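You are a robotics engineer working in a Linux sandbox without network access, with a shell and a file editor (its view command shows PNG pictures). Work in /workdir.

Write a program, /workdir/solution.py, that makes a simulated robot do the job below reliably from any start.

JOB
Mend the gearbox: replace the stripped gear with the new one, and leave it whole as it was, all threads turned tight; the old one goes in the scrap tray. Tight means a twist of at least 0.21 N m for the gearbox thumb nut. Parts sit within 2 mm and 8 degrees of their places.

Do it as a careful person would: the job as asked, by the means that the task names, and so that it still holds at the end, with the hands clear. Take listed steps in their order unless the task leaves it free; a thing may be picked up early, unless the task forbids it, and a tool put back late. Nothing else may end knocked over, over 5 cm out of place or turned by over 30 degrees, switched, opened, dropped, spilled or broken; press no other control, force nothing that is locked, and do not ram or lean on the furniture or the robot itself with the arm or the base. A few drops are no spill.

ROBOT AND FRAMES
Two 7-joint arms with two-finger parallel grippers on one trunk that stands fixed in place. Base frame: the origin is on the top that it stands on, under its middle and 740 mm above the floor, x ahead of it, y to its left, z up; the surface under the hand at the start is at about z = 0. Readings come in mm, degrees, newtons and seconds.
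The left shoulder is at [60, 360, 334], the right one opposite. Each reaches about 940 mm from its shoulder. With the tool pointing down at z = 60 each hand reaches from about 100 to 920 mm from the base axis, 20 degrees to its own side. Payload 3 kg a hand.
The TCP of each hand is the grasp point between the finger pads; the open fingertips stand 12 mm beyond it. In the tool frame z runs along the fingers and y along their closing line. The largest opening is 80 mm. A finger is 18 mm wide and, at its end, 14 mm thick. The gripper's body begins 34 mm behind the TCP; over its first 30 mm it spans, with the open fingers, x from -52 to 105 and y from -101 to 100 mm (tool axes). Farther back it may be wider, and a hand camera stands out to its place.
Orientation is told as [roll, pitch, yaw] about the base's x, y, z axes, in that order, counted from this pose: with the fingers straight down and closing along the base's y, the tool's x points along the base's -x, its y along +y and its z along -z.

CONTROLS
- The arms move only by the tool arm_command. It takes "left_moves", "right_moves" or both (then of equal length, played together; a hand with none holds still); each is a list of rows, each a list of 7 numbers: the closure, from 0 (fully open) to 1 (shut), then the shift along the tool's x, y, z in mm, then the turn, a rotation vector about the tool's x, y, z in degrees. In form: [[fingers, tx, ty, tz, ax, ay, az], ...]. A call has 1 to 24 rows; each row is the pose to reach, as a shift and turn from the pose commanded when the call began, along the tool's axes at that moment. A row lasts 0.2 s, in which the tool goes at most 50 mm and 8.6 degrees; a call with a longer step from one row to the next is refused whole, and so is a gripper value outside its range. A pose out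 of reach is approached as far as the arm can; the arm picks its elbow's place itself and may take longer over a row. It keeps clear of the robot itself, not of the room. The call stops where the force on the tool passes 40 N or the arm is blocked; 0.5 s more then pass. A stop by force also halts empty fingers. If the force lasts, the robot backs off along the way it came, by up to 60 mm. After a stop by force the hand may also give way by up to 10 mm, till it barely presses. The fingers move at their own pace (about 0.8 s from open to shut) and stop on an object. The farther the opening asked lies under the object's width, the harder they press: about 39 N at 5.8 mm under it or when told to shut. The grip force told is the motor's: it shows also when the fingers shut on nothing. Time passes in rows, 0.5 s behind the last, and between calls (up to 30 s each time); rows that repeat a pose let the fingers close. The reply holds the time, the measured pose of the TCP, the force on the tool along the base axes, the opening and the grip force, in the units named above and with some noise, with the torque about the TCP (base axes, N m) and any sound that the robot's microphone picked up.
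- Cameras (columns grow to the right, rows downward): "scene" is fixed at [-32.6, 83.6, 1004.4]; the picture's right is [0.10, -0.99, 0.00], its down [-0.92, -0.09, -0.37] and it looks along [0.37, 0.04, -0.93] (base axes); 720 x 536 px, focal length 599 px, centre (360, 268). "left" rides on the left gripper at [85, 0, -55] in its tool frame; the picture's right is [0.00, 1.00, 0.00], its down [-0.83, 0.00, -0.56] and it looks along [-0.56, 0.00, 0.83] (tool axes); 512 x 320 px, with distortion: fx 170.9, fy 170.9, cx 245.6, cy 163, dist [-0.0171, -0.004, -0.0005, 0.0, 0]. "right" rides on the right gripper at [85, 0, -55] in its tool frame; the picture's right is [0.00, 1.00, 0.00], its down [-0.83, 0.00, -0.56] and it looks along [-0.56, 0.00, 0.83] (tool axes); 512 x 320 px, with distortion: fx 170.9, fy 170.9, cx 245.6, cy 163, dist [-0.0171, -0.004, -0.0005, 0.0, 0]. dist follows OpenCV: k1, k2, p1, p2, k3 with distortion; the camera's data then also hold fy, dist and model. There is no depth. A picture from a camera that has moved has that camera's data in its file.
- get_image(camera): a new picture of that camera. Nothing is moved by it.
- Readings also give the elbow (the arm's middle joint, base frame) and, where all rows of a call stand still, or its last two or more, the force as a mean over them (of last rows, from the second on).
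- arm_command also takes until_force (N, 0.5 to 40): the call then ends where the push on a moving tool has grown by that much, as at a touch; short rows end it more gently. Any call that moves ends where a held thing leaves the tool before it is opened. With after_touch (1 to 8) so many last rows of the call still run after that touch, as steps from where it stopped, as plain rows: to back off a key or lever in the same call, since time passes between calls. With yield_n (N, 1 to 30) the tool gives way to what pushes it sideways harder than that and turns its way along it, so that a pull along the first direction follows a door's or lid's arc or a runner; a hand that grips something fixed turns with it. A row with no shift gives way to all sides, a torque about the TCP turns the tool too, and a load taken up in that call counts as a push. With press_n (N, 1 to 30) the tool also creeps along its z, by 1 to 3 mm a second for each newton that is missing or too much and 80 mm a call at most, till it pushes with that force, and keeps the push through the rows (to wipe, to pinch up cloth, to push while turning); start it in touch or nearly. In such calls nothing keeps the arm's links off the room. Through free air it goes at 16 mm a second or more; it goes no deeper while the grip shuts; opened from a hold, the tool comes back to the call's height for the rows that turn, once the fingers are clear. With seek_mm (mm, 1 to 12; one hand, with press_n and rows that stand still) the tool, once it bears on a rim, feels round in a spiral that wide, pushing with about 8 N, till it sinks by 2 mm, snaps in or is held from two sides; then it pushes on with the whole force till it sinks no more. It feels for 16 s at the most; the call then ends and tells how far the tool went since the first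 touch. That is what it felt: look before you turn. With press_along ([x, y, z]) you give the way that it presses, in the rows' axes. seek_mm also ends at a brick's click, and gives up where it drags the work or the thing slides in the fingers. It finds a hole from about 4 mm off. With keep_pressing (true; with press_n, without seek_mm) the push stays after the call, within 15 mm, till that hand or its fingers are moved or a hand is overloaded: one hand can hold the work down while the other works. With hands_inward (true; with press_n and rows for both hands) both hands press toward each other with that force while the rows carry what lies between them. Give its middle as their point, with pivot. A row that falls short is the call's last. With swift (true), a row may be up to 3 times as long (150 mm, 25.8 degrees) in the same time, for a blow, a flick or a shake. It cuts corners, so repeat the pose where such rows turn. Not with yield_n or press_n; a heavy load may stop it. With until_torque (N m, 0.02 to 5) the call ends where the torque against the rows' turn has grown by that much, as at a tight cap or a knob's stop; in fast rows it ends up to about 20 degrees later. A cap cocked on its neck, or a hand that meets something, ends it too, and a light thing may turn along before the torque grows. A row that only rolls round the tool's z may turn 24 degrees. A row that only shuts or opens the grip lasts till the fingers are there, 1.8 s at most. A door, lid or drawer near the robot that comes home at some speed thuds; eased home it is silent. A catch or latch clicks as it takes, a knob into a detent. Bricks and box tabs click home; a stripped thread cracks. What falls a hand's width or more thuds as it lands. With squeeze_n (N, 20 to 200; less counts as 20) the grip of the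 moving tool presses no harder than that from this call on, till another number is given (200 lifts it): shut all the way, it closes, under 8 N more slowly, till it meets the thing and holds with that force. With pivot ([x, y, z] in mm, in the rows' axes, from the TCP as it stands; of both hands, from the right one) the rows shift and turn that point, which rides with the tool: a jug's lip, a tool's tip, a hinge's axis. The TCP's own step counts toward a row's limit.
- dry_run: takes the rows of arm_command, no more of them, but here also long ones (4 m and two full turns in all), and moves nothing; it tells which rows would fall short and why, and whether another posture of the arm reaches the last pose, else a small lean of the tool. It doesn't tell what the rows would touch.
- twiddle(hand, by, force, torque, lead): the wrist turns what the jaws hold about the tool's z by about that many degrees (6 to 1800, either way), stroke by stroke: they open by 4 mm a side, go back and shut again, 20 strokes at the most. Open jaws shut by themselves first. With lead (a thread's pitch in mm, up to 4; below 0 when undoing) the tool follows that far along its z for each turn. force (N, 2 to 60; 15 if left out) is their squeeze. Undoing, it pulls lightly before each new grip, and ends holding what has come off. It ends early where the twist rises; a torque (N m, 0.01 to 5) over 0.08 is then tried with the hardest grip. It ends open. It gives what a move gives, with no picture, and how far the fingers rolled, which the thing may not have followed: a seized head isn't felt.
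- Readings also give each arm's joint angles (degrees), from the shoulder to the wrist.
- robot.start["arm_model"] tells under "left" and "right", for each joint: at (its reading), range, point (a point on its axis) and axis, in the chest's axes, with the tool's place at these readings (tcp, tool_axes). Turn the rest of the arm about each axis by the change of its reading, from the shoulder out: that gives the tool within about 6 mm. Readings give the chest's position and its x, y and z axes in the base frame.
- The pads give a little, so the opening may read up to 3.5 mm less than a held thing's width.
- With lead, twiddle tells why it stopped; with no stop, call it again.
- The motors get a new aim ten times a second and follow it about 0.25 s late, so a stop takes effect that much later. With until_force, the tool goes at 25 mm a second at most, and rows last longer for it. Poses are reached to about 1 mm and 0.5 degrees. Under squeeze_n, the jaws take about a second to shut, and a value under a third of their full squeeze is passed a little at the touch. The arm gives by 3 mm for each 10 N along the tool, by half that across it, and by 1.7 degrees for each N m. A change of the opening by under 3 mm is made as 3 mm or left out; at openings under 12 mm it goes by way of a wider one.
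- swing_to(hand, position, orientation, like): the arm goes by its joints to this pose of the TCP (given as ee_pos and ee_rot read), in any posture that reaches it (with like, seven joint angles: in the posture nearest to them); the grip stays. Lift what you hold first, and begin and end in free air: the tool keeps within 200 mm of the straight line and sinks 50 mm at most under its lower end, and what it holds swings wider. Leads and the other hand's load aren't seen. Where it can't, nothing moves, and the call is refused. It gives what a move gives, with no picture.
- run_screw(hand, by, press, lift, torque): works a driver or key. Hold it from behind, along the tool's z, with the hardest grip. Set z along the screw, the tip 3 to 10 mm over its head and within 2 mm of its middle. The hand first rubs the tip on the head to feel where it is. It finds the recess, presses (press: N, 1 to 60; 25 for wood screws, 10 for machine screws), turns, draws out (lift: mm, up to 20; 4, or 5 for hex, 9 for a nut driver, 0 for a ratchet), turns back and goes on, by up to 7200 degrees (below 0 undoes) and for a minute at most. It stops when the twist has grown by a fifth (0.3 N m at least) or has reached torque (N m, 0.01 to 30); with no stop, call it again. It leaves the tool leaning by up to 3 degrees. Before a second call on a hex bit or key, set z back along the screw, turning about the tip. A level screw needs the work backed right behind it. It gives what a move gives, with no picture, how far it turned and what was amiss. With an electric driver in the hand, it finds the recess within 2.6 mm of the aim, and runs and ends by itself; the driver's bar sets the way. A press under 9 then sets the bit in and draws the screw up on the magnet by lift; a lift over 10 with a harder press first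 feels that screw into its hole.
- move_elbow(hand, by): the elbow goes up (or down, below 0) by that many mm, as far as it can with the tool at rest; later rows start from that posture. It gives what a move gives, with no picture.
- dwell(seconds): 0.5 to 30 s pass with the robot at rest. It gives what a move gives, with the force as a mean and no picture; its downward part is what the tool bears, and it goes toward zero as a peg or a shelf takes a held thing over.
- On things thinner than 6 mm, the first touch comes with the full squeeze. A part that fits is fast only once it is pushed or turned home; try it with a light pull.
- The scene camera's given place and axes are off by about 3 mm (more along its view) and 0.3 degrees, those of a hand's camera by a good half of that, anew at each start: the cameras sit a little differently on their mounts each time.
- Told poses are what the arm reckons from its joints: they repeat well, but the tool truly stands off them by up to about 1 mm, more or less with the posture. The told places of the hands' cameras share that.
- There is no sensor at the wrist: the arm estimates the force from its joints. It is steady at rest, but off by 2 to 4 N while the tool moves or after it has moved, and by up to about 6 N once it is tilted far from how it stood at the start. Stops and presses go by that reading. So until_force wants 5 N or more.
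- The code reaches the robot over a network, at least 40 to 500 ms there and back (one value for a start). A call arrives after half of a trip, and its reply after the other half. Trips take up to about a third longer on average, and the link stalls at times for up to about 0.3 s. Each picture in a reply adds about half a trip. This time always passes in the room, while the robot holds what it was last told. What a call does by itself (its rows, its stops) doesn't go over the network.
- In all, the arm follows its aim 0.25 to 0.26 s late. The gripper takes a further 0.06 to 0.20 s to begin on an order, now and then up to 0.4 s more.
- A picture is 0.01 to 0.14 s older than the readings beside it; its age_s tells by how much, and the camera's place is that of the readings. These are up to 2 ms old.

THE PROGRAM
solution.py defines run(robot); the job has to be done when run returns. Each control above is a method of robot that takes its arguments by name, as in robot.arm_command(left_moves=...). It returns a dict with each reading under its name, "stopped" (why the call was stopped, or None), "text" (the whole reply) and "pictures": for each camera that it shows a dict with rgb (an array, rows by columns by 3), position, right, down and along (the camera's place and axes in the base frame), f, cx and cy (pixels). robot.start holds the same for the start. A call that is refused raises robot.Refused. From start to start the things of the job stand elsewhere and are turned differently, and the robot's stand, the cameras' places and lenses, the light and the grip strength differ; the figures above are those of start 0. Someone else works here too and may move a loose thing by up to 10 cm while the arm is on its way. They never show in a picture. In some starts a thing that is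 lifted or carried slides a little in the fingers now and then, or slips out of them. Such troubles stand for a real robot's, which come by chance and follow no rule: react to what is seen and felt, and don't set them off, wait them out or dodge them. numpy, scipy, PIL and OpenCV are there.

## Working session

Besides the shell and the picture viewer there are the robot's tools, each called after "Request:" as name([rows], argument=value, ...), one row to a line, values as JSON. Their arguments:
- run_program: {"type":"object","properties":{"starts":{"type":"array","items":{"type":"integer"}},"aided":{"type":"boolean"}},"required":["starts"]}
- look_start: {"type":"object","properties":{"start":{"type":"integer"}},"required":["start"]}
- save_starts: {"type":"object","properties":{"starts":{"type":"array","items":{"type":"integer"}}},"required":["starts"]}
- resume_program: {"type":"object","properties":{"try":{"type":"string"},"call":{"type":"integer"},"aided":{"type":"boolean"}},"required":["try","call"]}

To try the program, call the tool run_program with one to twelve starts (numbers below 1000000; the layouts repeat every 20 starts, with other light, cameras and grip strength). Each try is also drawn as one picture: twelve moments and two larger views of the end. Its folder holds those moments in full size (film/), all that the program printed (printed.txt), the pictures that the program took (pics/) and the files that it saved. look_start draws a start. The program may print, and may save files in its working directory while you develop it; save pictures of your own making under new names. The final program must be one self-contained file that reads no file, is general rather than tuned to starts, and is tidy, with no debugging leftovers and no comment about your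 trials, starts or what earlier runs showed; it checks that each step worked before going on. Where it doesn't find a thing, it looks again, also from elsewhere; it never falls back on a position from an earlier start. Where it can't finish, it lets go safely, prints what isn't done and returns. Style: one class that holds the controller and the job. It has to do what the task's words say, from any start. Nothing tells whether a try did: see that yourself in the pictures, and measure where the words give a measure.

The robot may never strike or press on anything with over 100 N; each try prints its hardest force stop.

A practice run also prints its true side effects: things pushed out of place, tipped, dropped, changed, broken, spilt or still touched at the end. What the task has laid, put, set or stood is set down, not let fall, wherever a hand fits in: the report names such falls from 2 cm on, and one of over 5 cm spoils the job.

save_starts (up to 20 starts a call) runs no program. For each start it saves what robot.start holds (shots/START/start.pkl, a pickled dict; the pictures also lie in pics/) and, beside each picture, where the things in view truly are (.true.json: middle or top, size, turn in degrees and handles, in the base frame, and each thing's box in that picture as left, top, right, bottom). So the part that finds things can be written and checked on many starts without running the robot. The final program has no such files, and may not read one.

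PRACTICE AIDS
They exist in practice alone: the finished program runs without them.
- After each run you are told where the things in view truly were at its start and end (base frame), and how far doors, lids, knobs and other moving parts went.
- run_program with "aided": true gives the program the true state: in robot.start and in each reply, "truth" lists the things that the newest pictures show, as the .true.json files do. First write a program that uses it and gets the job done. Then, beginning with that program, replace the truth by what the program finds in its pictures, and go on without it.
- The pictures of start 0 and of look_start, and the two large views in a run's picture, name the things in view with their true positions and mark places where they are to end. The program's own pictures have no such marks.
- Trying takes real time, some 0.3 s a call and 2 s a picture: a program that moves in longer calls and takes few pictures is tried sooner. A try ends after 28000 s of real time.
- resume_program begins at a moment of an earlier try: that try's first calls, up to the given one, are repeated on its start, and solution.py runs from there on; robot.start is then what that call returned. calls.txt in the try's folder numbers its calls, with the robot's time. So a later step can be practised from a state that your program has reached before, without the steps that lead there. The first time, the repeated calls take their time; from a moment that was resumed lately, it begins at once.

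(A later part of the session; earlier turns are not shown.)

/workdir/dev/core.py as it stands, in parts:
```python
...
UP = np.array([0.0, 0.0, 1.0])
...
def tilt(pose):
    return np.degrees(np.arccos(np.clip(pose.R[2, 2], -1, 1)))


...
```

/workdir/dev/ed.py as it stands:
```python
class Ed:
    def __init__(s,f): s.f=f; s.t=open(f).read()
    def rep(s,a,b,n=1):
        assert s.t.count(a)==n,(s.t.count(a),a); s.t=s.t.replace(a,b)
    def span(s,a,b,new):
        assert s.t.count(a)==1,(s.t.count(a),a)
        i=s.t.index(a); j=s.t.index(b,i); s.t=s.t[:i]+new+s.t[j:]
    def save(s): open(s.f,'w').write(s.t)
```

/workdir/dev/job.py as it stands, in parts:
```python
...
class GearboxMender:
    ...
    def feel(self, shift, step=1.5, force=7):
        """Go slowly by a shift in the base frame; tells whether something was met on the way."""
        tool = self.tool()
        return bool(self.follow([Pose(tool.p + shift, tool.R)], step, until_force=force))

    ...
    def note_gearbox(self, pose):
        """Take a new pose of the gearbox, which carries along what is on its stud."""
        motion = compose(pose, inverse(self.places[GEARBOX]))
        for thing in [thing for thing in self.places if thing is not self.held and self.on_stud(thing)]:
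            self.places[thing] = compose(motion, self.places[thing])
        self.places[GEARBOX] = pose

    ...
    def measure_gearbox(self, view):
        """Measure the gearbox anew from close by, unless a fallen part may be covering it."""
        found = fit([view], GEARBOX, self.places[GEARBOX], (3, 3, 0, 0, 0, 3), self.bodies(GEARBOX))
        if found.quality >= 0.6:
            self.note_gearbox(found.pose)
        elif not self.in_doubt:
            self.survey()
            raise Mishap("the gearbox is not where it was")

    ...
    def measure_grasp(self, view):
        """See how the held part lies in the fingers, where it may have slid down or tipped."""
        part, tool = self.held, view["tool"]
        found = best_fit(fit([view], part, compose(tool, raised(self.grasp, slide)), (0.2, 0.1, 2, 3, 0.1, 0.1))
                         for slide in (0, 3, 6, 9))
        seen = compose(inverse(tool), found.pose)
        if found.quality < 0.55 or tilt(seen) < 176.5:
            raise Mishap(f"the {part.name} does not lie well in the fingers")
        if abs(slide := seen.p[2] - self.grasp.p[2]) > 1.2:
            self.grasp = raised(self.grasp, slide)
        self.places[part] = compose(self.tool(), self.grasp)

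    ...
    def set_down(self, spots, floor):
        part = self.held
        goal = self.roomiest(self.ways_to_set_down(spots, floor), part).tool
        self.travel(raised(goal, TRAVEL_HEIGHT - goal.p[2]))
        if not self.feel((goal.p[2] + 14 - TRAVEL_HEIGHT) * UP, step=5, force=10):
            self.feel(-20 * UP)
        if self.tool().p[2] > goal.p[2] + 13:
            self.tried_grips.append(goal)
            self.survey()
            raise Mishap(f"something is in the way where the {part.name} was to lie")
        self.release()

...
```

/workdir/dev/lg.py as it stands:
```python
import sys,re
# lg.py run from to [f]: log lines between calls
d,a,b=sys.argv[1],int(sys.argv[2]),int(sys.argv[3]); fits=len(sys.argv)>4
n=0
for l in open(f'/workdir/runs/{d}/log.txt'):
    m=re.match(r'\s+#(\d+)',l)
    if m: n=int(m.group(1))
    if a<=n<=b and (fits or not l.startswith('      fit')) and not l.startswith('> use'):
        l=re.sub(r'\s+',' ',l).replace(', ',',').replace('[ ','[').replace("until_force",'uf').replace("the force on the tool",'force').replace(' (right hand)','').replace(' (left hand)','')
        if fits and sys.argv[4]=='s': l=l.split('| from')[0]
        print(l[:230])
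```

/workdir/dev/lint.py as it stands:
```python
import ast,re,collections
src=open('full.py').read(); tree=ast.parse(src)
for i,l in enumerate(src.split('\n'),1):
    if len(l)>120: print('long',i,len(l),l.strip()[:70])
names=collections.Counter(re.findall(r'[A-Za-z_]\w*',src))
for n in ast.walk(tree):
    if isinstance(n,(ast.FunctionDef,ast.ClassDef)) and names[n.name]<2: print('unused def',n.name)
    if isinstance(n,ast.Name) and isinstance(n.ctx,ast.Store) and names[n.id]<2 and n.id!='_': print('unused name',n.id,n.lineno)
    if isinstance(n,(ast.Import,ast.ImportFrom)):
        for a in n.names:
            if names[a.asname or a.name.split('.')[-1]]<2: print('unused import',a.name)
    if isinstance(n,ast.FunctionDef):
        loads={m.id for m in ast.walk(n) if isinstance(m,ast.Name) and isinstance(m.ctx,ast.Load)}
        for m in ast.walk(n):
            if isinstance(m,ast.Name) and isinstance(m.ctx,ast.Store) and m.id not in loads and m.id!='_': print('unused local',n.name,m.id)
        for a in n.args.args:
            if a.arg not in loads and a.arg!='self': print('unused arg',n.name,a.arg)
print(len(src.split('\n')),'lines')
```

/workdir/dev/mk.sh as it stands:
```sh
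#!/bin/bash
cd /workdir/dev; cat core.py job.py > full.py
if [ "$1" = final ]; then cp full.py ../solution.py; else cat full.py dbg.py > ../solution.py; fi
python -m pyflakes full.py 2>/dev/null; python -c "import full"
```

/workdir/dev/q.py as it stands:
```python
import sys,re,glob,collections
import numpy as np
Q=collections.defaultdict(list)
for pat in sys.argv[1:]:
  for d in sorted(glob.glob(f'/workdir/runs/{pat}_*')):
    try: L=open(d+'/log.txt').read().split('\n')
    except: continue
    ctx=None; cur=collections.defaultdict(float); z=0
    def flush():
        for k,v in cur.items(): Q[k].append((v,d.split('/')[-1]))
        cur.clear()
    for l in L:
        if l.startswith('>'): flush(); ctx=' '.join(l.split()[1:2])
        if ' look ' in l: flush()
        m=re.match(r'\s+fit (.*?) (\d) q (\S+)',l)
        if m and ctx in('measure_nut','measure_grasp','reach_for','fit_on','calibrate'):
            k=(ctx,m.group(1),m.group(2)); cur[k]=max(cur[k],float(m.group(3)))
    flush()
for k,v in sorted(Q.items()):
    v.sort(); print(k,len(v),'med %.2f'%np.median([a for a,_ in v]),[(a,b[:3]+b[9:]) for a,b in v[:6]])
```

View /tmp/v.png

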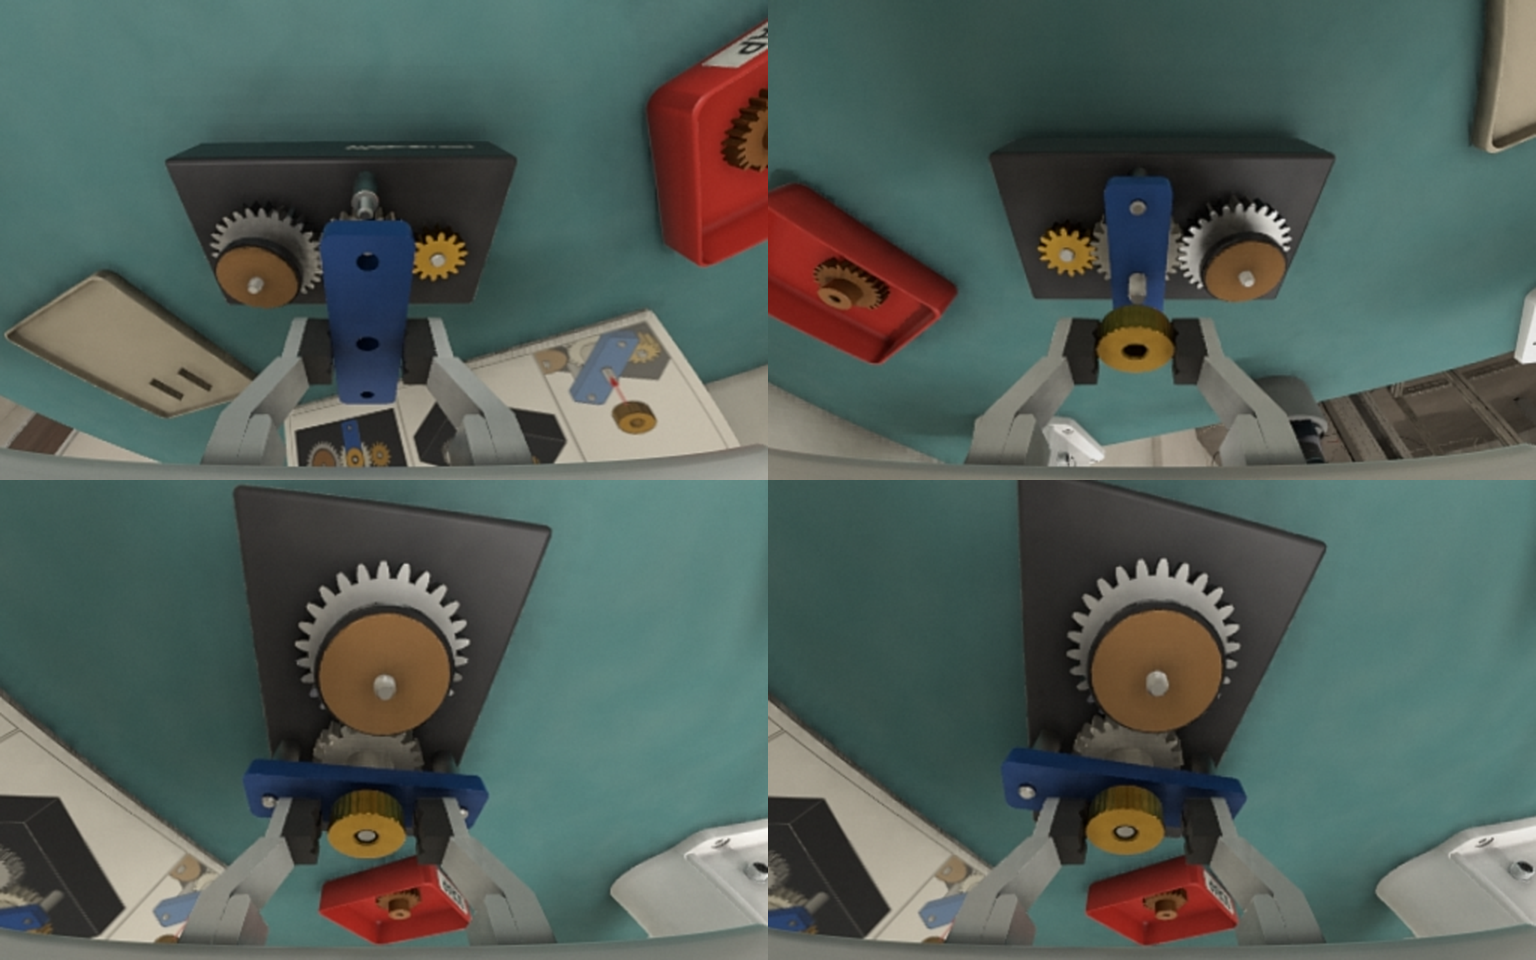

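```bash
cd /workdir; python dev/q.py 026 029 030 | cut -c1-190; python dev/lg.py 030_start81 1 14 f | cut -c1-170; grep -h "fit gearbox" runs/030_start81/log.txt | awk '{print $5,$6,$7,$8,$9,$10,$11}' | tr '\n' ';'
```

```text
('calibrate', 'gearbox', '1') 28 med 0.96 [(0.78, '03082'), (0.91, '03089'), (0.92, '02662'), (0.92, '02675'), (0.94, '02672'), (0.94, '0291')]
('calibrate', 'gearbox', '3') 53 med 0.94 [(0.86, '02672'), (0.87, '0294'), (0.88, '02672'), (0.88, '02675'), (0.89, '02662'), (0.9, '02911')]
('calibrate', 'new gear', '1') 26 med 0.99 [(0.18, '03082'), (0.8, '02678'), (0.82, '02672'), (0.87, '03086'), (0.9, '0294'), (0.93, '03088')]
('calibrate', 'thumb nut', '1') 28 med 0.89 [(0.76, '0294'), (0.76, '03084'), (0.77, '03081'), (0.79, '03091'), (0.81, '02662'), (0.82, '0293')]
('fit_on', 'gearbox', '1') 81 med 0.91 [(0.79, '02675'), (0.8, '02677'), (0.8, '02911'), (0.83, '02672'), (0.83, '0291'), (0.84, '02663')]
('measure_grasp', 'bridge bar', '1') 28 med 0.88 [(0.74, '03089'), (0.79, '02662'), (0.79, '03084'), (0.8, '02675'), (0.81, '03082'), (0.82, '02665')]
('measure_grasp', 'new gear', '1') 29 med 0.74 [(0.54, '03089'), (0.66, '02677'), (0.66, '0291'), (0.66, '03085'), (0.7, '02672'), (0.7, '03087')]
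('measure_grasp', 'thumb nut', '1') 24 med 0.90 [(0.72, '03084'), (0.83, '02672'), (0.85, '02675'), (0.87, '02666'), (0.88, '02660'), (0.88, '02662')]
('measure_nut', 'gearbox', '1') 76 med 0.81 [(0.59, '03081'), (0.67, '02672'), (0.68, '02662'), (0.69, '03084'), (0.7, '02675'), (0.73, '02660')]
('measure_nut', 'thumb nut', '1') 75 med 0.92 [(0.85, '02662'), (0.85, '02675'), (0.85, '03086'), (0.86, '02670'), (0.86, '02911'), (0.86, '0293')]
('reach_for', 'bridge bar', '1') 32 med 1.00 [(0.0, '02670'), (0.0, '02672'), (0.96, '02672'), (0.97, '02662'), (0.98, '02662'), (0.98, '02672')]
('reach_for', 'bridge bar', '2') 29 med 0.96 [(0.36, '02672'), (0.47, '02670'), (0.76, '02666'), (0.84, '02660'), (0.88, '02662'), (0.9, '03081')]
('reach_for', 'bridge bar', '4') 3 med 0.89 [(0.84, '02672'), (0.89, '02662'), (0.95, '02670')]
('reach_for', 'gearbox', '1') 109 med 0.89 [(0.77, '02662'), (0.78, '02662'), (0.78, '02666'), (0.78, '03090'), (0.79, '02672'), (0.79, '02672')]
('reach_for', 'new gear', '1') 40 med 0.90 [(0.0, '02679'), (0.01, '02674'), (0.06, '02662'), (0.69, '0294'), (0.73, '03082'), (0.76, '02660')]
('reach_for', 'new gear', '2') 28 med 0.90 [(0.47, '02662'), (0.52, '02674'), (0.52, '02679'), (0.67, '02660'), (0.68, '0294'), (0.73, '02672')]
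('reach_for', 'new gear', '3') 1 med 0.84 [(0.84, '03082')]
('reach_for', 'new gear', '4') 11 med 0.95 [(0.87, '02911'), (0.89, '03089'), (0.92, '03085'), (0.93, '02679'), (0.93, '0294'), (0.95, '02674')]
('reach_for', 'thumb nut', '1') 28 med 0.94 [(0.0, '03089'), (0.85, '03085'), (0.86, '02672'), (0.86, '03089'), (0.88, '02672'), (0.88, '02675')]
('reach_for', 'thumb nut', '2') 25 med 0.96 [(0.46, '03089'), (0.88, '02677'), (0.89, '02675'), (0.92, '03080'), (0.93, '02660'), (0.93, '02672')]
('reach_for', 'thumb nut', '4') 3 med 0.92 [(0.92, '02672'), (0.92, '03089'), (0.98, '03085')]
 #1 t3 l swing_to [539.8 330.2 569.1] [0.0,0.0,0.0] F [0.5,-0.8,-0.7] Tz 0.03 w 80.2 Ey 358 lat -1 
> survey new gear 
 #2 t5 r n6 [349.8 -49.6 329.8] [-0.2,20.0,-0.2] F [1.6,-1.3,0.8] Tz -0.05 w 80.2 Ey -306 lat 54 
 #3 look right w 80.2 tcp [349.8,-49.6,329.8] 
 fit gearbox 1 q 0.66 [310.5 14.6 -0. ] yaw 91.4 tilt 0.0 | from [312.5 15. 0. ] yaw 90.0 tilt 0.0 
 fit new gear 1 q 0.68 [312.5 -212.9 2.2] yaw 1.4 tilt 0.4 | from [310. -212.5 2. ] yaw 0.0 tilt 0.0 
 fit new gear 1 q 0.12 [423.5 -165.4 1.8] yaw -4.2 tilt 0.1 | from [425. -165. 2.] yaw 0.0 tilt 0.0 
 fit new gear 1 q 0.15 [427.6 -292.3 2.7] yaw -5.2 tilt 0.3 | from [427.5 -290. 2. ] yaw 0.0 tilt 0.0 
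 fit new gear 1 q 0.15 [265.7 -171.3 2.1] yaw 6.8 tilt 0.2 | from [265. -170. 2.] yaw 0.0 tilt 0.0 
> bring thumb nut gearbox 
> locate thumb nut 
> calibrate 
 #4 t13 r n19 [282.6 36.4 120.6] [0.0,0.0,143.7] F [1.4,-0.6,0.2] Tz 0.06 w 80.2 Ey -284 lat -62 
 #5 look right w 80.2 tcp [282.6,36.4,120.6] 
 #6 t16 r n10 [324.1 46.3 119.5] [0.1,-0.1,67.8] F [1.4,-1.9,0.2] Tz -0.1 w 80.2 Ey -267 lat -49 
 #7 look right w 80.2 tcp [324.1,46.3,119.5] 
 #8 t20 r n10 [344.9 11.1 120.5] [0.1,0.1,-6.7] F [0.4,-1.7,0.4] Tz -0.04 w 80.2 Ey -271 lat -25 
 #9 look right w 80.2 tcp [344.9,11.1,120.5] 
 fit gearbox 3 q 0.91 [311.6 15.9 -0. ] yaw 91.7 tilt 0.0 | from [310.5 14.6 -0. ] yaw 91.4 tilt 0.0 [0.64,0.57,-1.08,-0.24,-0.03,-0.03] 
 fit gearbox 3 q 0.91 [311.6 15.9 -0. ] yaw 91.7 tilt 0.0 | from [311.6 15.9 -0. ] yaw 91.7 tilt 0.0 [0.64,0.57,-1.08,-0.24,-0.03,-0.04] 
 #10 t23 r n10 [320.7 38.2 119.7] [-0.1,0.1,68.5] F [1.4,-2.8,0.5] Tz -0.1 w 80.2 Ey -269 lat -44 
 #11 look right w 80.2 tcp [320.7,38.2,119.7] 
 fit gearbox 1 q 0.94 [311.7 15.5 -0. ] yaw 91.7 tilt 0.0 | from [311.6 15.9 -0. ] yaw 91.7 tilt 0.0 
 fit thumb nut 1 q 0.77 [311.6 15.6 70.2] yaw 91.7 tilt 0.3 | from [311.7 15.5 70. ] yaw 91.7 tilt 0.0 
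 fit thumb nut 1 q 0.74 [311.6 15.6 70.5] yaw 91.7 tilt 0.2 | from [311.7 15.5 76. ] yaw 91.7 tilt 0.0 
 fit thumb nut 1 q 0.17 [311.7 15.6 86.6] yaw 91.7 tilt 0.3 | from [311.7 15.5 82. ] yaw 91.7 tilt 0.0 
 = [311.7 15.5 70.2] yaw 91.7 tilt 0.0 mid [311.7 15.5 77.2] TRUE [] 
> pick thumb nut 
> reach_for thumb nut 
 = [311.7 15.5 84.7] turn -66 lean [0. 0.] play 8 w 28 bonus 0 strain 4 of 24 
 #12 t25 r n1 [320.8 38.2 119.7] [0.0,0.1,68.2] F [1.4,-2.8,0.5] Tz -0.1 w 36.1 Ey -269 lat -44 
 #13 t28 r n9 [311.3 15.4 119.8] [0.1,-0.1,1.4] F [1.1,-2.0,0.3] Tz -0.09 w 36.1 Ey -271 lat -23 
 #14 t29 r n3 {'uf': 14} [311.8 16.2 109.7] [0.1,0.0,2.2] F [0.1,-1.8,-0.4] Tz 0.01 w 36.1 Ey -266 lat -27 
0.66 [310.5 14.6 -0. ] yaw 91.4;0.91 [311.6 15.9 -0. ] yaw 91.7;0.91 [311.6 15.9 -0. ] yaw 91.7;0.94 [311.7 15.5 -0. ] yaw 91.7;0.93 [311.5 15.6 -0. ] yaw 92.0;0.75 [311.1 15.8 -0. ] yaw 92.3;0.93 [311.1 15.2 -0. ] yaw 92.3;0.88 [310.8 15.2 -0. ] yaw 92.6;0.89 [310.8 15.4 -0. ] yaw 92.2;0.84 [310.6 15.8 -0. ] yaw 92.5;0.97 [310.9 15.2 -0. ] yaw 92.4;0.97 [310.9 15.2 -0. ] yaw 92.4;0.95 [310.6 15.2 -0. ] yaw 92.3;0.96 [310.8 14.9 -0. ] yaw 92.4;0.89 [310.4 15.2 -0. ] yaw 92.7;0.91 [310.6 15.3 -0. ] yaw 92.2;0.87 [311. 14.9 -0. ] yaw 92.8;0.92 [310.6 15.1 -0. ] yaw 92.7;0.59 [310.9 15.7 -0. ] yaw 92.5;0.69 [310.2 14.5 -0. ] yaw 92.7;0.93 [310.4 15.6 -0. ] yaw 92.7;0.89 [310.3 15.2 -0. ] yaw 93.0;0.94 [310.5 15.6 -0. ] yaw 92.7;
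```

```bash
cd /workdir; python dev/lg.py 030_start89 56 72 | cut -c1-130; python dev/lg.py 030_start89 157 177 | cut -c1-130
```

```text
 #56 t126 r n6 [197.1 116.5 119.3] [-0.1,0.2,85.3] F [1.2,-3.0,-0.1] Tz 0.12 w 35.4 Ey -219 lat -16 
 #57 look right w 35.4 tcp [197.1,116.5,119.3] 
 = [195.7 90.8 62.4] yaw 66.9 tilt 0.0 mid [195.7 90.8 66.4] TRUE [] 
> pick bridge bar 
> reach_for bridge bar 
 = [195.7 90.8 74.4] turn 72 lean [-0. 0.] play 4.5 w 26 bonus 0 strain 9 of 2 
 #58 t128 r n1 [197.1 116.5 119.3] [0.0,0.2,85.4] F [1.0,-2.7,-0.5] Tz 0.07 w 30.6 Ey -219 lat -16 
 #59 t130 r n9 [196.5 90.9 119.7] [-0.1,0.1,156.8] F [1.8,-0.8,-0.1] Tz 0.04 w 30.6 Ey -237 lat -21 
 #60 t132 r n5 {'uf': 14} [196.1 90.4 100.1] [-0.1,0.1,156.9] F [0.4,-0.2,-0.3] Tz 0.13 w 30.6 Ey -224 lat -27 
 #61 look right w 30.6 tcp [196.1,90.4,100.1] 
 #62 t133 r n1 [195.6 90.9 98.4] [0.1,-0.2,157.2] F [0.4,-0.2,-1.3] Tz 0.04 w 30.6 Ey -223 lat -27 
 #63 t135 r n11 {'uf': 8} [195.3 91.1 73.9] [0.1,-0.2,157.3] F [1.1,-0.2,1.5] Tz 0.13 w 30.6 Ey -206 lat -34 
 #64 t136 r n1 [195.3 91.2 73.9] [0.1,-0.2,157.2] F [1.2,0.1,1.4] Tz 0.13 w 25.2 Ey -206 lat -34 
> lift 
 #65 t139 r n9 {'uf': 12} [195.1 90.7 100.6] [0.1,-0.2,157.2] F [0.0,-0.3,-0.7] Tz -0.09 w 25.2 Ey -225 lat -28 
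 grasp [0.7 0. 11.5] [0. 0. 0.] 
> park 
> set_down 
 = [350. 180. 11.5] turn -59 lean [0. 0.] play 4.5 w 25 bonus 34 strain 4 of 240 
 #66 t143 r n20 [349.6 180.4 119.5] [-0.1,-0.1,15.3] F [-0.5,-1.8,0.6] Tz 0.0 w 25.2 Ey -160 lat 13 
 #67 t148 r n19 {'uf': 10} [350.3 180.3 25.3] [-0.1,0.0,14.8] F [0.7,-0.4,-1.2] Tz 0.08 w 25.2 Ey -119 lat 17 
 #68 t151 r n14 {'uf': 7} [350.5 180.7 11.8] [-0.1,0.0,14.9] F [-0.2,0.3,1.9] Tz 0.16 w 25.2 Ey -114 lat 17 stopped in row 12: for
 #69 t152 r n1 [350.4 180.7 11.8] [-0.1,0.0,14.9] F [-0.5,1.0,1.5] Tz 0.14 w 31.2 Ey -114 lat 17 
> bring bridge bar gearbox 
> locate bridge bar 
 #70 t155 r n12 [356.8 203.8 119.9] [-0.2,0.0,74.0] F [0.3,-1.3,-0.1] Tz 0.03 w 31.2 Ey -159 lat -13 
 #71 look right w 31.2 tcp [356.8,203.8,119.9] 
 = [350.4 179.7 1.2] yaw 105.1 tilt 0.9 mid [350.4 179.7 5.2] TRUE [] 
> bring stripped gear scrap tray 
> locate stripped gear 
 #72 t157 r n6 [197.6 116.4 120.3] [0.1,-0.1,85.2] F [0.9,1.4,-0.9] Tz 0.05 w 31.2 Ey -220 lat -17 
 #157 t326 r n6 [357.2 204.4 120.3] [-0.1,0.2,74.1] F [1.0,0.5,-1.0] Tz -0.06 w 30.6 Ey -181 lat -60 
 #158 look right w 30.6 tcp [357.2,204.4,120.3] 
 = [350.3 180.2 1. ] yaw 105.1 tilt 0.9 mid [350.3 180.3 5. ] TRUE [] 
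> pick bridge bar 
> reach_for bridge bar 
 = [350.4 180.3 13. ] turn -59 lean [0.8 -0.3] play 14 w 26 bonus 150 strain 4 of 844 
 #159 t328 r n1 [356.9 204.1 120.5] [-0.3,0.0,74.1] F [1.1,0.3,-0.8] Tz -0.01 w 39.6 Ey -181 lat -59 
 #160 t330 r n8 [350.6 180.9 119.8] [-0.3,0.8,14.8] F [0.3,0.3,0.2] Tz -0.02 w 39.6 Ey -180 lat -33 
 #161 t334 r n17 {'uf': 14} [350.2 180.4 38.3] [-0.3,0.8,14.9] F [-0.8,-0.8,-2.7] Tz 0.04 w 39.6 Ey -149 lat -36 
 #162 look right w 39.6 tcp [350.2,180.4,38.3] 
 #163 t335 r n1 [350.2 180. 38.3] [0.2,0.3,14.9] F [-0.5,-1.0,-3.1] Tz 0.13 w 39.6 Ey -150 lat -36 
 #164 t336 r n1 [349.6 181.3 37.1] [-0.3,0.3,14.4] F [-0.1,-1.5,-2.7] Tz 0.14 w 39.6 Ey -148 lat -35 
 #165 t337 r n1 [350.1 180.2 38.3] [0.3,-0.2,14.4] F [-0.4,-1.5,-2.2] Tz 0.06 w 39.6 Ey -150 lat -35 
 #166 t339 r n11 {'uf': 8} [350.2 180.2 13.3] [0.3,-0.2,14.4] F [-0.3,-0.5,-1.8] Tz 0.16 w 39.6 Ey -140 lat -35 
 #167 t341 r n1 [350.2 180.2 13.3] [0.3,-0.2,14.9] F [-0.5,-0.6,-1.4] Tz 0.2 w 25.2 Ey -140 lat -35 
> lift 
 #168 t342 r n6 {'uf': 12} [350.3 180.2 28.2] [0.3,-0.2,14.9] F [1.7,-1.5,-3.1] Tz 0.11 w 25.2 Ey -146 lat -35 
 grasp [0.1 0. 13.3] [0. 0. 0.] 
> fit_on 
 = [196. 90.6 75.3] turn 71 lean [-0. 0.] play 4.5 w 26 bonus 0 strain 8 of 2 
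 #169 t347 r n22 [195.1 91.5 120.2] [0.0,0.0,156.0] F [1.0,-1.4,-1.8] Tz 0.04 w 24.9 Ey -250 lat -62 
 #170 t349 r n3 {'uf': 14} [196. 90.3 108.9] [0.0,0.0,156.5] F [0.7,-1.0,-1.3] Tz 0.13 w 24.9 Ey -244 lat -68 
 #171 look right w 24.9 tcp [196.0,90.3,108.9] 
> measure_grasp 
 grasp [0.1 0. 13.3] [0. 0. 0.] 
 #172 t350 r n1 [195.4 91.2 101.7] [0.0,0.0,157.0] F [0.6,-0.9,-1.2] Tz 0.11 w 24.9 Ey -240 lat -73 
 #173 t354 r n21 {'uf': 7} [195.8 91.2 76.3] [0.0,-0.1,157.1] F [0.3,-0.1,-0.5] Tz 0.16 w 24.9 Ey -224 lat -84 stopped in row 20: 
 #174 t356 r n1 [195.8 91.2 76.3] [0.0,-0.1,157.1] F [0.5,-0.1,-0.9] Tz 0.16 w 30.9 Ey -224 lat -84 
> bring bridge bar gearbox 
> locate bridge bar 
 #175 t359 r n12 [198. 115.8 119.6] [-0.1,0.2,84.9] F [1.3,-1.8,-0.9] Tz 0.05 w 30.9 Ey -229 lat -48 
 #176 look right w 30.9 tcp [198.0,115.8,119.6] 
 = [195.6 90.8 62.9] yaw -113.3 tilt 0.0 mid [195.6 90.8 66.9] TRUE [] 
> tighten 
> bring thumb nut gearbox 
> locate thumb nut 
 #177 t361 r n6 [342.5 -18.3 120. ] [0.2,-0.1,62.1] F [0.5,0.8,-2.2] Tz 0.03 w 30.9 Ey -282 lat -19 
```

```bash
cd /workdir/dev; cp core.py core_v30.py; cp job.py job_v30.py; python - <<'E'
from ed import Ed
e=Ed('job.py')
e.rep("            self.feel(-20 * UP)\n","            self.feel(-20 * UP, step=1)\n")
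e.rep("""        if found.quality >= 0.6:
            self.note_gearbox(found.pose)""","""        if found.quality >= (0.6 if self.in_doubt else 0.5):
            self.note_gearbox(found.pose)""")
e.rep("if found.quality < 0.55 or tilt(seen) < 176.5:","if found.quality < 0.45 or tilt(seen) < 176.5:")
e.save()
E
./mk.sh; python lint.py; diff job.py job_v30.py
```

```text
unused local likely_places score
unused local likely_places score
unused def __init__
1374 lines
386c386
<         if found.quality >= (0.6 if self.in_doubt else 0.5):
---
>         if found.quality >= 0.6:
460c460
<         if found.quality < 0.45 or tilt(seen) < 176.5:
---
>         if found.quality < 0.55 or tilt(seen) < 176.5:
601c601
<             self.feel(-20 * UP, step=1)
---
>             self.feel(-20 * UP)
```

Request:
run_program(starts=[92,93,94,95,96,97,98,99,100,101,104,109])

```text
start 92: the program ran to its end; ended at 549 s after 278 calls; force stops 0; side effects: none; picture: runs/031_start92/film.png
truly, at the start (base frame, mm): gearbox body middle [305.0, -50.0, 42.0], turned -90.0 degrees; camera platform middle [305.0, -90.0, 57.0], turned -90.0 degrees; new gear middle [300.0, -265.0, 15.0], turned -90.0 degrees; bridge bar middle [305.0, -38.0, 66.0], turned -90.0 degrees; gearbox thumb nut middle [305.0, -38.0, 77.0], turned -90.0 degrees; stripped gear middle [307.0, -38.0, 51.0], turned -90.0 degrees; pan scrap top [339.0, 213.0, 4.0], turned -81.0 degrees; gearbox leaflet middle [603.0, -165.0, 133.0], turned -97.0 degrees; spares tray middle [335.0, -290.0, 6.0], turned -90.0 degrees; scrap tray middle [339.0, 213.0, 15.0], turned -81.0 degrees
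truly, at the end (base frame, mm): gearbox body middle [305.0, -49.0, 42.0], turned -90.0 degrees; camera platform middle [305.0, -89.0, 57.0], turned -90.0 degrees; new gear middle [305.0, -37.0, 51.0], turned -30.0 degrees; bridge bar middle [305.0, -37.0, 66.0], turned -90.0 degrees; gearbox thumb nut middle [305.0, -37.0, 77.0], turned 153.0 degrees; stripped gear middle [340.0, 210.0, 15.0], turned -135.0 degrees; pan scrap top [339.0, 213.0, 4.0], turned -81.0 degrees
Trying again: the thumb nut has slipped out of the fingers.
The gearbox is mended.
t 548.6 calls 278 emax 360.1 twists [0.12, -0.01, -0.14, 0.0, 0.24, 0.1, 0.22, 0.38]

start 93: the program ran to its end; ended at 520 s after 251 calls; force stops 0; side effects: none; picture: runs/031_start93/film.png
truly, at the start (base frame, mm): gearbox body middle [284.0, -69.0, 42.0], turned -137.0 degrees; camera platform middle [255.0, -96.0, 57.0], turned -137.0 degrees; new gear middle [343.0, -334.0, 15.0], turned -85.0 degrees; bridge bar middle [292.0, -60.0, 66.0], turned -137.0 degrees; gearbox thumb nut middle [292.0, -60.0, 77.0], turned -137.0 degrees; stripped gear middle [294.0, -61.0, 51.0], turned -137.0 degrees; pan scrap top [391.0, 138.0, 4.0], turned -64.0 degrees; gearbox leaflet middle [620.0, -110.0, 133.0], turned -89.0 degrees; spares tray middle [380.0, -356.0, 6.0], turned -85.0 degrees; scrap tray middle [391.0, 138.0, 15.0], turned -64.0 degrees
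truly, at the end (base frame, mm): gearbox body middle [284.0, -68.0, 42.0], turned -137.0 degrees; camera platform middle [254.0, -96.0, 57.0], turned -135.0 degrees; new gear middle [292.0, -60.0, 51.0], turned -108.0 degrees; bridge bar middle [292.0, -60.0, 66.0], turned -137.0 degrees; gearbox thumb nut middle [292.0, -60.0, 77.0], turned 92.0 degrees; stripped gear middle [391.0, 134.0, 15.0], turned -166.0 degrees; pan scrap top [391.0, 138.0, 4.0], turned -64.0 degrees
Trying again: the bridge bar is no longer where it was.
The gearbox is mended.
t 519.8 calls 251 emax 357.9 twists [0.08, -0.06, 0.16, 0.27, 0.25, 0.27, 0.66, 0.71]

start 94: the program ran to its end; ended at 703 s after 307 calls; force stops 0; side effects: none; picture: runs/031_start94/film.png
truly, at the start (base frame, mm): gearbox body middle [305.0, 0.0, 42.0], turned -90.0 degrees; camera platform middle [305.0, -40.0, 57.0], turned -90.0 degrees; new gear middle [300.0, -215.0, 15.0], turned -90.0 degrees; bridge bar middle [305.0, 12.0, 66.0], turned -90.0 degrees; gearbox thumb nut middle [305.0, 12.0, 77.0], turned -90.0 degrees; stripped gear middle [307.0, 12.0, 51.0], turned -90.0 degrees; pan scrap top [375.0, 244.0, 4.0], turned -125.0 degrees; gearbox leaflet middle [610.0, -20.0, 133.0], turned -88.0 degrees; spares tray middle [335.0, -240.0, 6.0], turned -90.0 degrees; scrap tray middle [375.0, 244.0, 15.0], turned -125.0 degrees
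truly, at the end (base frame, mm): gearbox body middle [305.0, 0.0, 42.0], turned -90.0 degrees; camera platform middle [305.0, -40.0, 57.0], turned -88.0 degrees; new gear middle [305.0, 12.0, 51.0], turned -62.0 degrees; bridge bar middle [305.0, 12.0, 66.0], turned 90.0 degrees; gearbox thumb nut middle [305.0, 12.0, 77.0], turned -15.0 degrees; stripped gear middle [376.0, 241.0, 15.0], turned -135.0 degrees; pan scrap top [375.0, 244.0, 4.0], turned -125.0 degrees
Trying again: the bridge bar has slipped out of the fingers.
Trying again: the new gear has slipped out of the fingers.
Trying again: the bridge bar has slipped out of the fingers.
The gearbox is mended.
t 702.4 calls 307 emax 358.0 twists [0.56, 0.44, 0.43, 0.24, 0.57, 0.79, 0.71, 0.63]

start 95: the program ran to its end; ended at 528 s after 260 calls; force stops 1, the hardest at 40 N; side effects: none; picture: runs/031_start95/film.png
truly, at the start (base frame, mm): gearbox body middle [309.0, 1.0, 42.0], turned -89.0 degrees; camera platform middle [310.0, -39.0, 57.0], turned -89.0 degrees; new gear middle [307.0, -214.0, 15.0], turned -89.0 degrees; bridge bar middle [309.0, 13.0, 66.0], turned -89.0 degrees; gearbox thumb nut middle [309.0, 13.0, 77.0], turned -89.0 degrees; stripped gear middle [311.0, 13.0, 51.0], turned -89.0 degrees; pan scrap top [414.0, 235.0, 4.0], turned -56.0 degrees; scrap tray middle [414.0, 235.0, 15.0], turned -56.0 degrees; gearbox leaflet middle [620.0, 2.0, 133.0], turned -91.0 degrees; spares tray middle [342.0, -238.0, 6.0], turned -89.0 degrees
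truly, at the end (base frame, mm): gearbox body middle [309.0, 2.0, 42.0], turned -89.0 degrees; camera platform middle [310.0, -39.0, 57.0], turned -89.0 degrees; new gear middle [309.0, 14.0, 51.0], turned -30.0 degrees; bridge bar middle [309.0, 14.0, 66.0], turned -89.0 degrees; gearbox thumb nut middle [309.0, 14.0, 77.0], turned 172.0 degrees; stripped gear middle [412.0, 234.0, 15.0], turned 150.0 degrees; pan scrap top [414.0, 235.0, 4.0], turned -56.0 degrees
Trying again: the new gear is no longer where it was.
The gearbox is mended.
t 528.2 calls 260 emax 357.0 twists [0.01, 0.07, 0.12, 0.12, 0.38, 0.43, 0.5, 0.54]

start 96: the program ran to its end; ended at 584 s after 308 calls; force stops 0; side effects: none; picture: runs/031_start96/film.png
truly, at the start (base frame, mm): gearbox body middle [305.0, 100.0, 42.0], turned -90.0 degrees; camera platform middle [305.0, 60.0, 57.0], turned -90.0 degrees; new gear middle [300.0, -115.0, 15.0], turned -90.0 degrees; bridge bar middle [305.0, 112.0, 66.0], turned -90.0 degrees; gearbox thumb nut middle [305.0, 112.0, 77.0], turned -90.0 degrees; stripped gear middle [307.0, 112.0, 51.0], turned -90.0 degrees; pan scrap top [339.0, 366.0, 4.0], turned -92.0 degrees; gearbox leaflet middle [577.0, 56.0, 133.0], turned -85.0 degrees; scrap tray middle [339.0, 366.0, 15.0], turned -92.0 degrees; spares tray middle [335.0, -140.0, 6.0], turned -90.0 degrees
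truly, at the end (base frame, mm): gearbox body middle [304.0, 100.0, 42.0], turned -89.0 degrees; camera platform middle [304.0, 60.0, 57.0], turned -90.0 degrees; new gear middle [304.0, 112.0, 51.0], turned -89.0 degrees; bridge bar middle [304.0, 112.0, 66.0], turned -89.0 degrees; gearbox thumb nut middle [304.0, 112.0, 77.0], turned 151.0 degrees; stripped gear middle [338.0, 360.0, 15.0], turned -129.0 degrees; pan scrap top [339.0, 366.0, 4.0], turned -92.0 degrees
Trying again: the bridge bar does not go down the stud.
The gearbox is mended.
t 584.1 calls 308 emax 356.0 twists [-0.03, -0.11, 0.01, -0.01, 0.11, 0.53, 0.47, 0.38]

start 97: the program ran to its end; ended at 452 s after 182 calls; force stops 0; side effects: none; picture: runs/031_start97/film.png
truly, at the start (base frame, mm): gearbox body middle [309.0, 16.0, 42.0], turned -118.0 degrees; camera platform middle [290.0, -19.0, 57.0], turned -118.0 degrees; new gear middle [320.0, -243.0, 15.0], turned -90.0 degrees; bridge bar middle [314.0, 27.0, 66.0], turned -118.0 degrees; gearbox thumb nut middle [314.0, 27.0, 77.0], turned -118.0 degrees; stripped gear middle [316.0, 26.0, 51.0], turned -118.0 degrees; pan scrap top [371.0, 270.0, 4.0], turned -80.0 degrees; scrap tray middle [371.0, 270.0, 15.0], turned -80.0 degrees; gearbox leaflet middle [615.0, 3.0, 133.0], turned -90.0 degrees; spares tray middle [355.0, -268.0, 6.0], turned -90.0 degrees
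truly, at the end (base frame, mm): gearbox body middle [309.0, 16.0, 42.0], turned -118.0 degrees; camera platform middle [290.0, -19.0, 57.0], turned -116.0 degrees; new gear middle [314.0, 27.0, 51.0], turned -104.0 degrees; bridge bar middle [140.0, 177.0, 4.0], turned -73.0 degrees; gearbox thumb nut middle [250.0, 201.0, 7.0], turned 100.0 degrees; stripped gear middle [371.0, 267.0, 15.0], turned -141.0 degrees; pan scrap top [371.0, 270.0, 4.0], turned -80.0 degrees; scrap tray middle [371.0, 270.0, 15.0], turned -80.0 degrees
Trying again: the bridge bar is no longer where it was.
Trying again: the hand did not get where it was sent.
Trying again: the hand did not get where it was sent.
Trying again: the hand did not get where it was sent.
Trying again: the hand did not get where it was sent.
ABORT the hand did not get where it was sent
t 452.2 calls 182 emax 355.9 twists []

start 98: the program ran to its end; ended at 548 s after 276 calls; force stops 0; side effects: none; picture: runs/031_start98/film.png
truly, at the start (base frame, mm): gearbox body middle [233.0, 29.0, 42.0], turned -113.0 degrees; camera platform middle [218.0, -8.0, 57.0], turned -113.0 degrees; new gear middle [300.0, -215.0, 15.0], turned -90.0 degrees; bridge bar middle [238.0, 40.0, 66.0], turned -113.0 degrees; gearbox thumb nut middle [238.0, 40.0, 77.0], turned -113.0 degrees; stripped gear middle [239.0, 39.0, 51.0], turned -113.0 degrees; pan scrap top [348.0, 245.0, 4.0], turned -112.0 degrees; gearbox leaflet middle [606.0, 11.0, 133.0], turned -93.0 degrees; scrap tray middle [348.0, 245.0, 15.0], turned -112.0 degrees; spares tray middle [335.0, -240.0, 6.0], turned -90.0 degrees
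truly, at the end (base frame, mm): gearbox body middle [233.0, 29.0, 42.0], turned -112.0 degrees; camera platform middle [218.0, -8.0, 57.0], turned -111.0 degrees; new gear middle [237.0, 40.0, 51.0], turned -99.0 degrees; bridge bar middle [238.0, 40.0, 66.0], turned -113.0 degrees; gearbox thumb nut middle [238.0, 40.0, 77.0], turned -77.0 degrees; stripped gear middle [350.0, 243.0, 15.0], turned -141.0 degrees; pan scrap top [348.0, 245.0, 4.0], turned -112.0 degrees
Trying again: the bridge bar does not go down the stud.
The gearbox is mended.
t 548.2 calls 276 emax 358.1 twists [-0.06, 0.12, 0.14, 0.12, 0.1, 0.58, 0.46, 0.56]

start 99: the program ran to its end; ended at 437 s after 236 calls; force stops 0; side effects: none; picture: runs/031_start99/film.png
truly, at the start (base frame, mm): gearbox body middle [310.0, 57.0, 42.0], turned -89.0 degrees; camera platform middle [310.0, 17.0, 57.0], turned -89.0 degrees; new gear middle [308.0, -159.0, 15.0], turned -89.0 degrees; bridge bar middle [309.0, 69.0, 66.0], turned -89.0 degrees; gearbox thumb nut middle [309.0, 69.0, 77.0], turned -89.0 degrees; stripped gear middle [311.0, 69.0, 51.0], turned -89.0 degrees; pan scrap top [407.0, 305.0, 4.0], turned -84.0 degrees; gearbox leaflet middle [619.0, 36.0, 133.0], turned -92.0 degrees; scrap tray middle [407.0, 305.0, 15.0], turned -84.0 degrees; spares tray middle [343.0, -183.0, 6.0], turned -89.0 degrees
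truly, at the end (base frame, mm): gearbox body middle [309.0, 57.0, 42.0], turned -89.0 degrees; camera platform middle [310.0, 17.0, 57.0], turned -88.0 degrees; new gear middle [309.0, 69.0, 51.0], turned -74.0 degrees; bridge bar middle [309.0, 69.0, 66.0], turned -89.0 degrees; gearbox thumb nut middle [309.0, 69.0, 77.0], turned -10.0 degrees; stripped gear middle [405.0, 301.0, 15.0], turned -105.0 degrees; pan scrap top [407.0, 305.0, 4.0], turned -84.0 degrees
The gearbox is mended.
t 436.8 calls 236 emax 357.8 twists [-0.14, -0.13, -0.08, -0.03, 0.08, 0.37, 0.45, 0.3]

start 100: the program ran to its end; ended at 444 s after 238 calls; force stops 0; side effects: none; picture: runs/031_start100/film.png
truly, at the start (base frame, mm): gearbox body middle [255.0, 50.0, 42.0], turned -90.0 degrees; camera platform middle [255.0, 10.0, 57.0], turned -90.0 degrees; new gear middle [250.0, -165.0, 15.0], turned -90.0 degrees; bridge bar middle [255.0, 62.0, 66.0], turned -90.0 degrees; gearbox thumb nut middle [255.0, 62.0, 77.0], turned -90.0 degrees; stripped gear middle [257.0, 62.0, 51.0], turned -90.0 degrees; pan scrap top [299.0, 325.0, 4.0], turned -88.0 degrees; gearbox leaflet middle [566.0, 43.0, 133.0], turned -90.0 degrees; spares tray middle [285.0, -190.0, 6.0], turned -90.0 degrees; scrap tray middle [299.0, 325.0, 15.0], turned -88.0 degrees
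truly, at the end (base frame, mm): gearbox body middle [254.0, 50.0, 42.0], turned -90.0 degrees; camera platform middle [255.0, 10.0, 57.0], turned -89.0 degrees; new gear middle [254.0, 62.0, 51.0], turned -76.0 degrees; bridge bar middle [254.0, 62.0, 66.0], turned -90.0 degrees; gearbox thumb nut middle [254.0, 62.0, 77.0], turned -9.0 degrees; stripped gear middle [301.0, 325.0, 15.0], turned 0.0 degrees; pan scrap top [299.0, 325.0, 4.0], turned -88.0 degrees
The gearbox is mended.
t 444.4 calls 238 emax 360.9 twists [-0.12, -0.11, -0.04, 0.01, 0.13, 0.32, 0.5, 0.57]

start 101: the program ran to its end; ended at 530 s after 259 calls; force stops 0; side effects: none; picture: runs/031_start101/film.png
truly, at the start (base frame, mm): gearbox body middle [312.0, 3.0, 42.0], turned -88.0 degrees; camera platform middle [314.0, -37.0, 57.0], turned -88.0 degrees; new gear middle [314.0, -212.0, 15.0], turned -88.0 degrees; bridge bar middle [312.0, 15.0, 66.0], turned -88.0 degrees; gearbox thumb nut middle [312.0, 15.0, 77.0], turned -88.0 degrees; stripped gear middle [313.0, 15.0, 51.0], turned -88.0 degrees; pan scrap top [386.0, 247.0, 4.0], turned -91.0 degrees; gearbox leaflet middle [580.0, 55.0, 133.0], turned -91.0 degrees; scrap tray middle [386.0, 247.0, 15.0], turned -91.0 degrees; spares tray middle [350.0, -236.0, 6.0], turned -88.0 degrees
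truly, at the end (base frame, mm): gearbox body middle [313.0, 3.0, 42.0], turned -89.0 degrees; camera platform middle [313.0, -37.0, 57.0], turned -89.0 degrees; new gear middle [312.0, 15.0, 51.0], turned -59.0 degrees; bridge bar middle [312.0, 15.0, 66.0], turned -89.0 degrees; gearbox thumb nut middle [312.0, 15.0, 77.0], turned 179.0 degrees; stripped gear middle [388.0, 244.0, 15.0], turned 150.0 degrees; pan scrap top [386.0, 247.0, 4.0], turned -91.0 degrees
Trying again: the new gear is no longer where it was.
The gearbox is mended.
t 529.6 calls 259 emax 357.7 twists [-0.12, -0.23, -0.03, -0.2, 0.33, 0.35, 0.19, 0.22]

start 104: the program ran to its end; ended at 514 s after 262 calls; force stops 0; side effects: none; picture: runs/031_start104/film.png
truly, at the start (base frame, mm): gearbox body middle [310.0, -142.0, 42.0], turned -81.0 degrees; camera platform middle [316.0, -182.0, 57.0], turned -81.0 degrees; new gear middle [339.0, -355.0, 15.0], turned -81.0 degrees; bridge bar middle [308.0, -131.0, 66.0], turned -81.0 degrees; gearbox thumb nut middle [308.0, -131.0, 77.0], turned -81.0 degrees; stripped gear middle [310.0, -130.0, 51.0], turned -81.0 degrees; pan scrap top [344.0, 127.0, 4.0], turned -108.0 degrees; gearbox leaflet middle [545.0, -18.0, 133.0], turned -91.0 degrees; spares tray middle [377.0, -375.0, 6.0], turned -81.0 degrees; scrap tray middle [344.0, 127.0, 15.0], turned -108.0 degrees
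truly, at the end (base frame, mm): gearbox body middle [309.0, -142.0, 42.0], turned -80.0 degrees; camera platform middle [316.0, -182.0, 57.0], turned -80.0 degrees; new gear middle [307.0, -131.0, 51.0], turned -52.0 degrees; bridge bar middle [307.0, -130.0, 66.0], turned -81.0 degrees; gearbox thumb nut middle [307.0, -131.0, 77.0], turned 25.0 degrees; stripped gear middle [344.0, 121.0, 15.0], turned -136.0 degrees; pan scrap top [344.0, 127.0, 4.0], turned -108.0 degrees
The gearbox is mended.
t 513.4 calls 262 emax 358.0 twists [0.32, 0.29, 0.19, -0.06, 0.47, 0.63, 0.37, 0.41]

start 109: the program ran to its end; ended at 458 s after 224 calls; force stops 0; side effects: none; picture: runs/031_start109/film.png
truly, at the start (base frame, mm): gearbox body middle [192.0, 80.0, 42.0], turned -114.0 degrees; camera platform middle [176.0, 43.0, 57.0], turned -114.0 degrees; new gear middle [250.0, -165.0, 15.0], turned -90.0 degrees; bridge bar middle [196.0, 91.0, 66.0], turned -114.0 degrees; gearbox thumb nut middle [196.0, 91.0, 77.0], turned -114.0 degrees; stripped gear middle [198.0, 90.0, 51.0], turned -114.0 degrees; pan scrap top [335.0, 312.0, 4.0], turned -90.0 degrees; gearbox leaflet middle [567.0, 53.0, 133.0], turned -89.0 degrees; scrap tray middle [335.0, 312.0, 15.0], turned -90.0 degrees; spares tray middle [285.0, -190.0, 6.0], turned -90.0 degrees
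truly, at the end (base frame, mm): gearbox body middle [193.0, 80.0, 42.0], turned -114.0 degrees; camera platform middle [176.0, 43.0, 57.0], turned -115.0 degrees; new gear middle [198.0, 91.0, 51.0], turned 97.0 degrees; bridge bar middle [198.0, 91.0, 66.0], turned -114.0 degrees; gearbox thumb nut middle [198.0, 91.0, 77.0], turned 114.0 degrees; stripped gear middle [335.0, 307.0, 15.0], turned -136.0 degrees; pan scrap top [335.0, 312.0, 4.0], turned -90.0 degrees
The gearbox is mended.
t 457.9 calls 224 emax 359.1 twists [0.0, 0.02, -0.03, 0.01, 0.3, 0.39, 0.23, 0.32]
```

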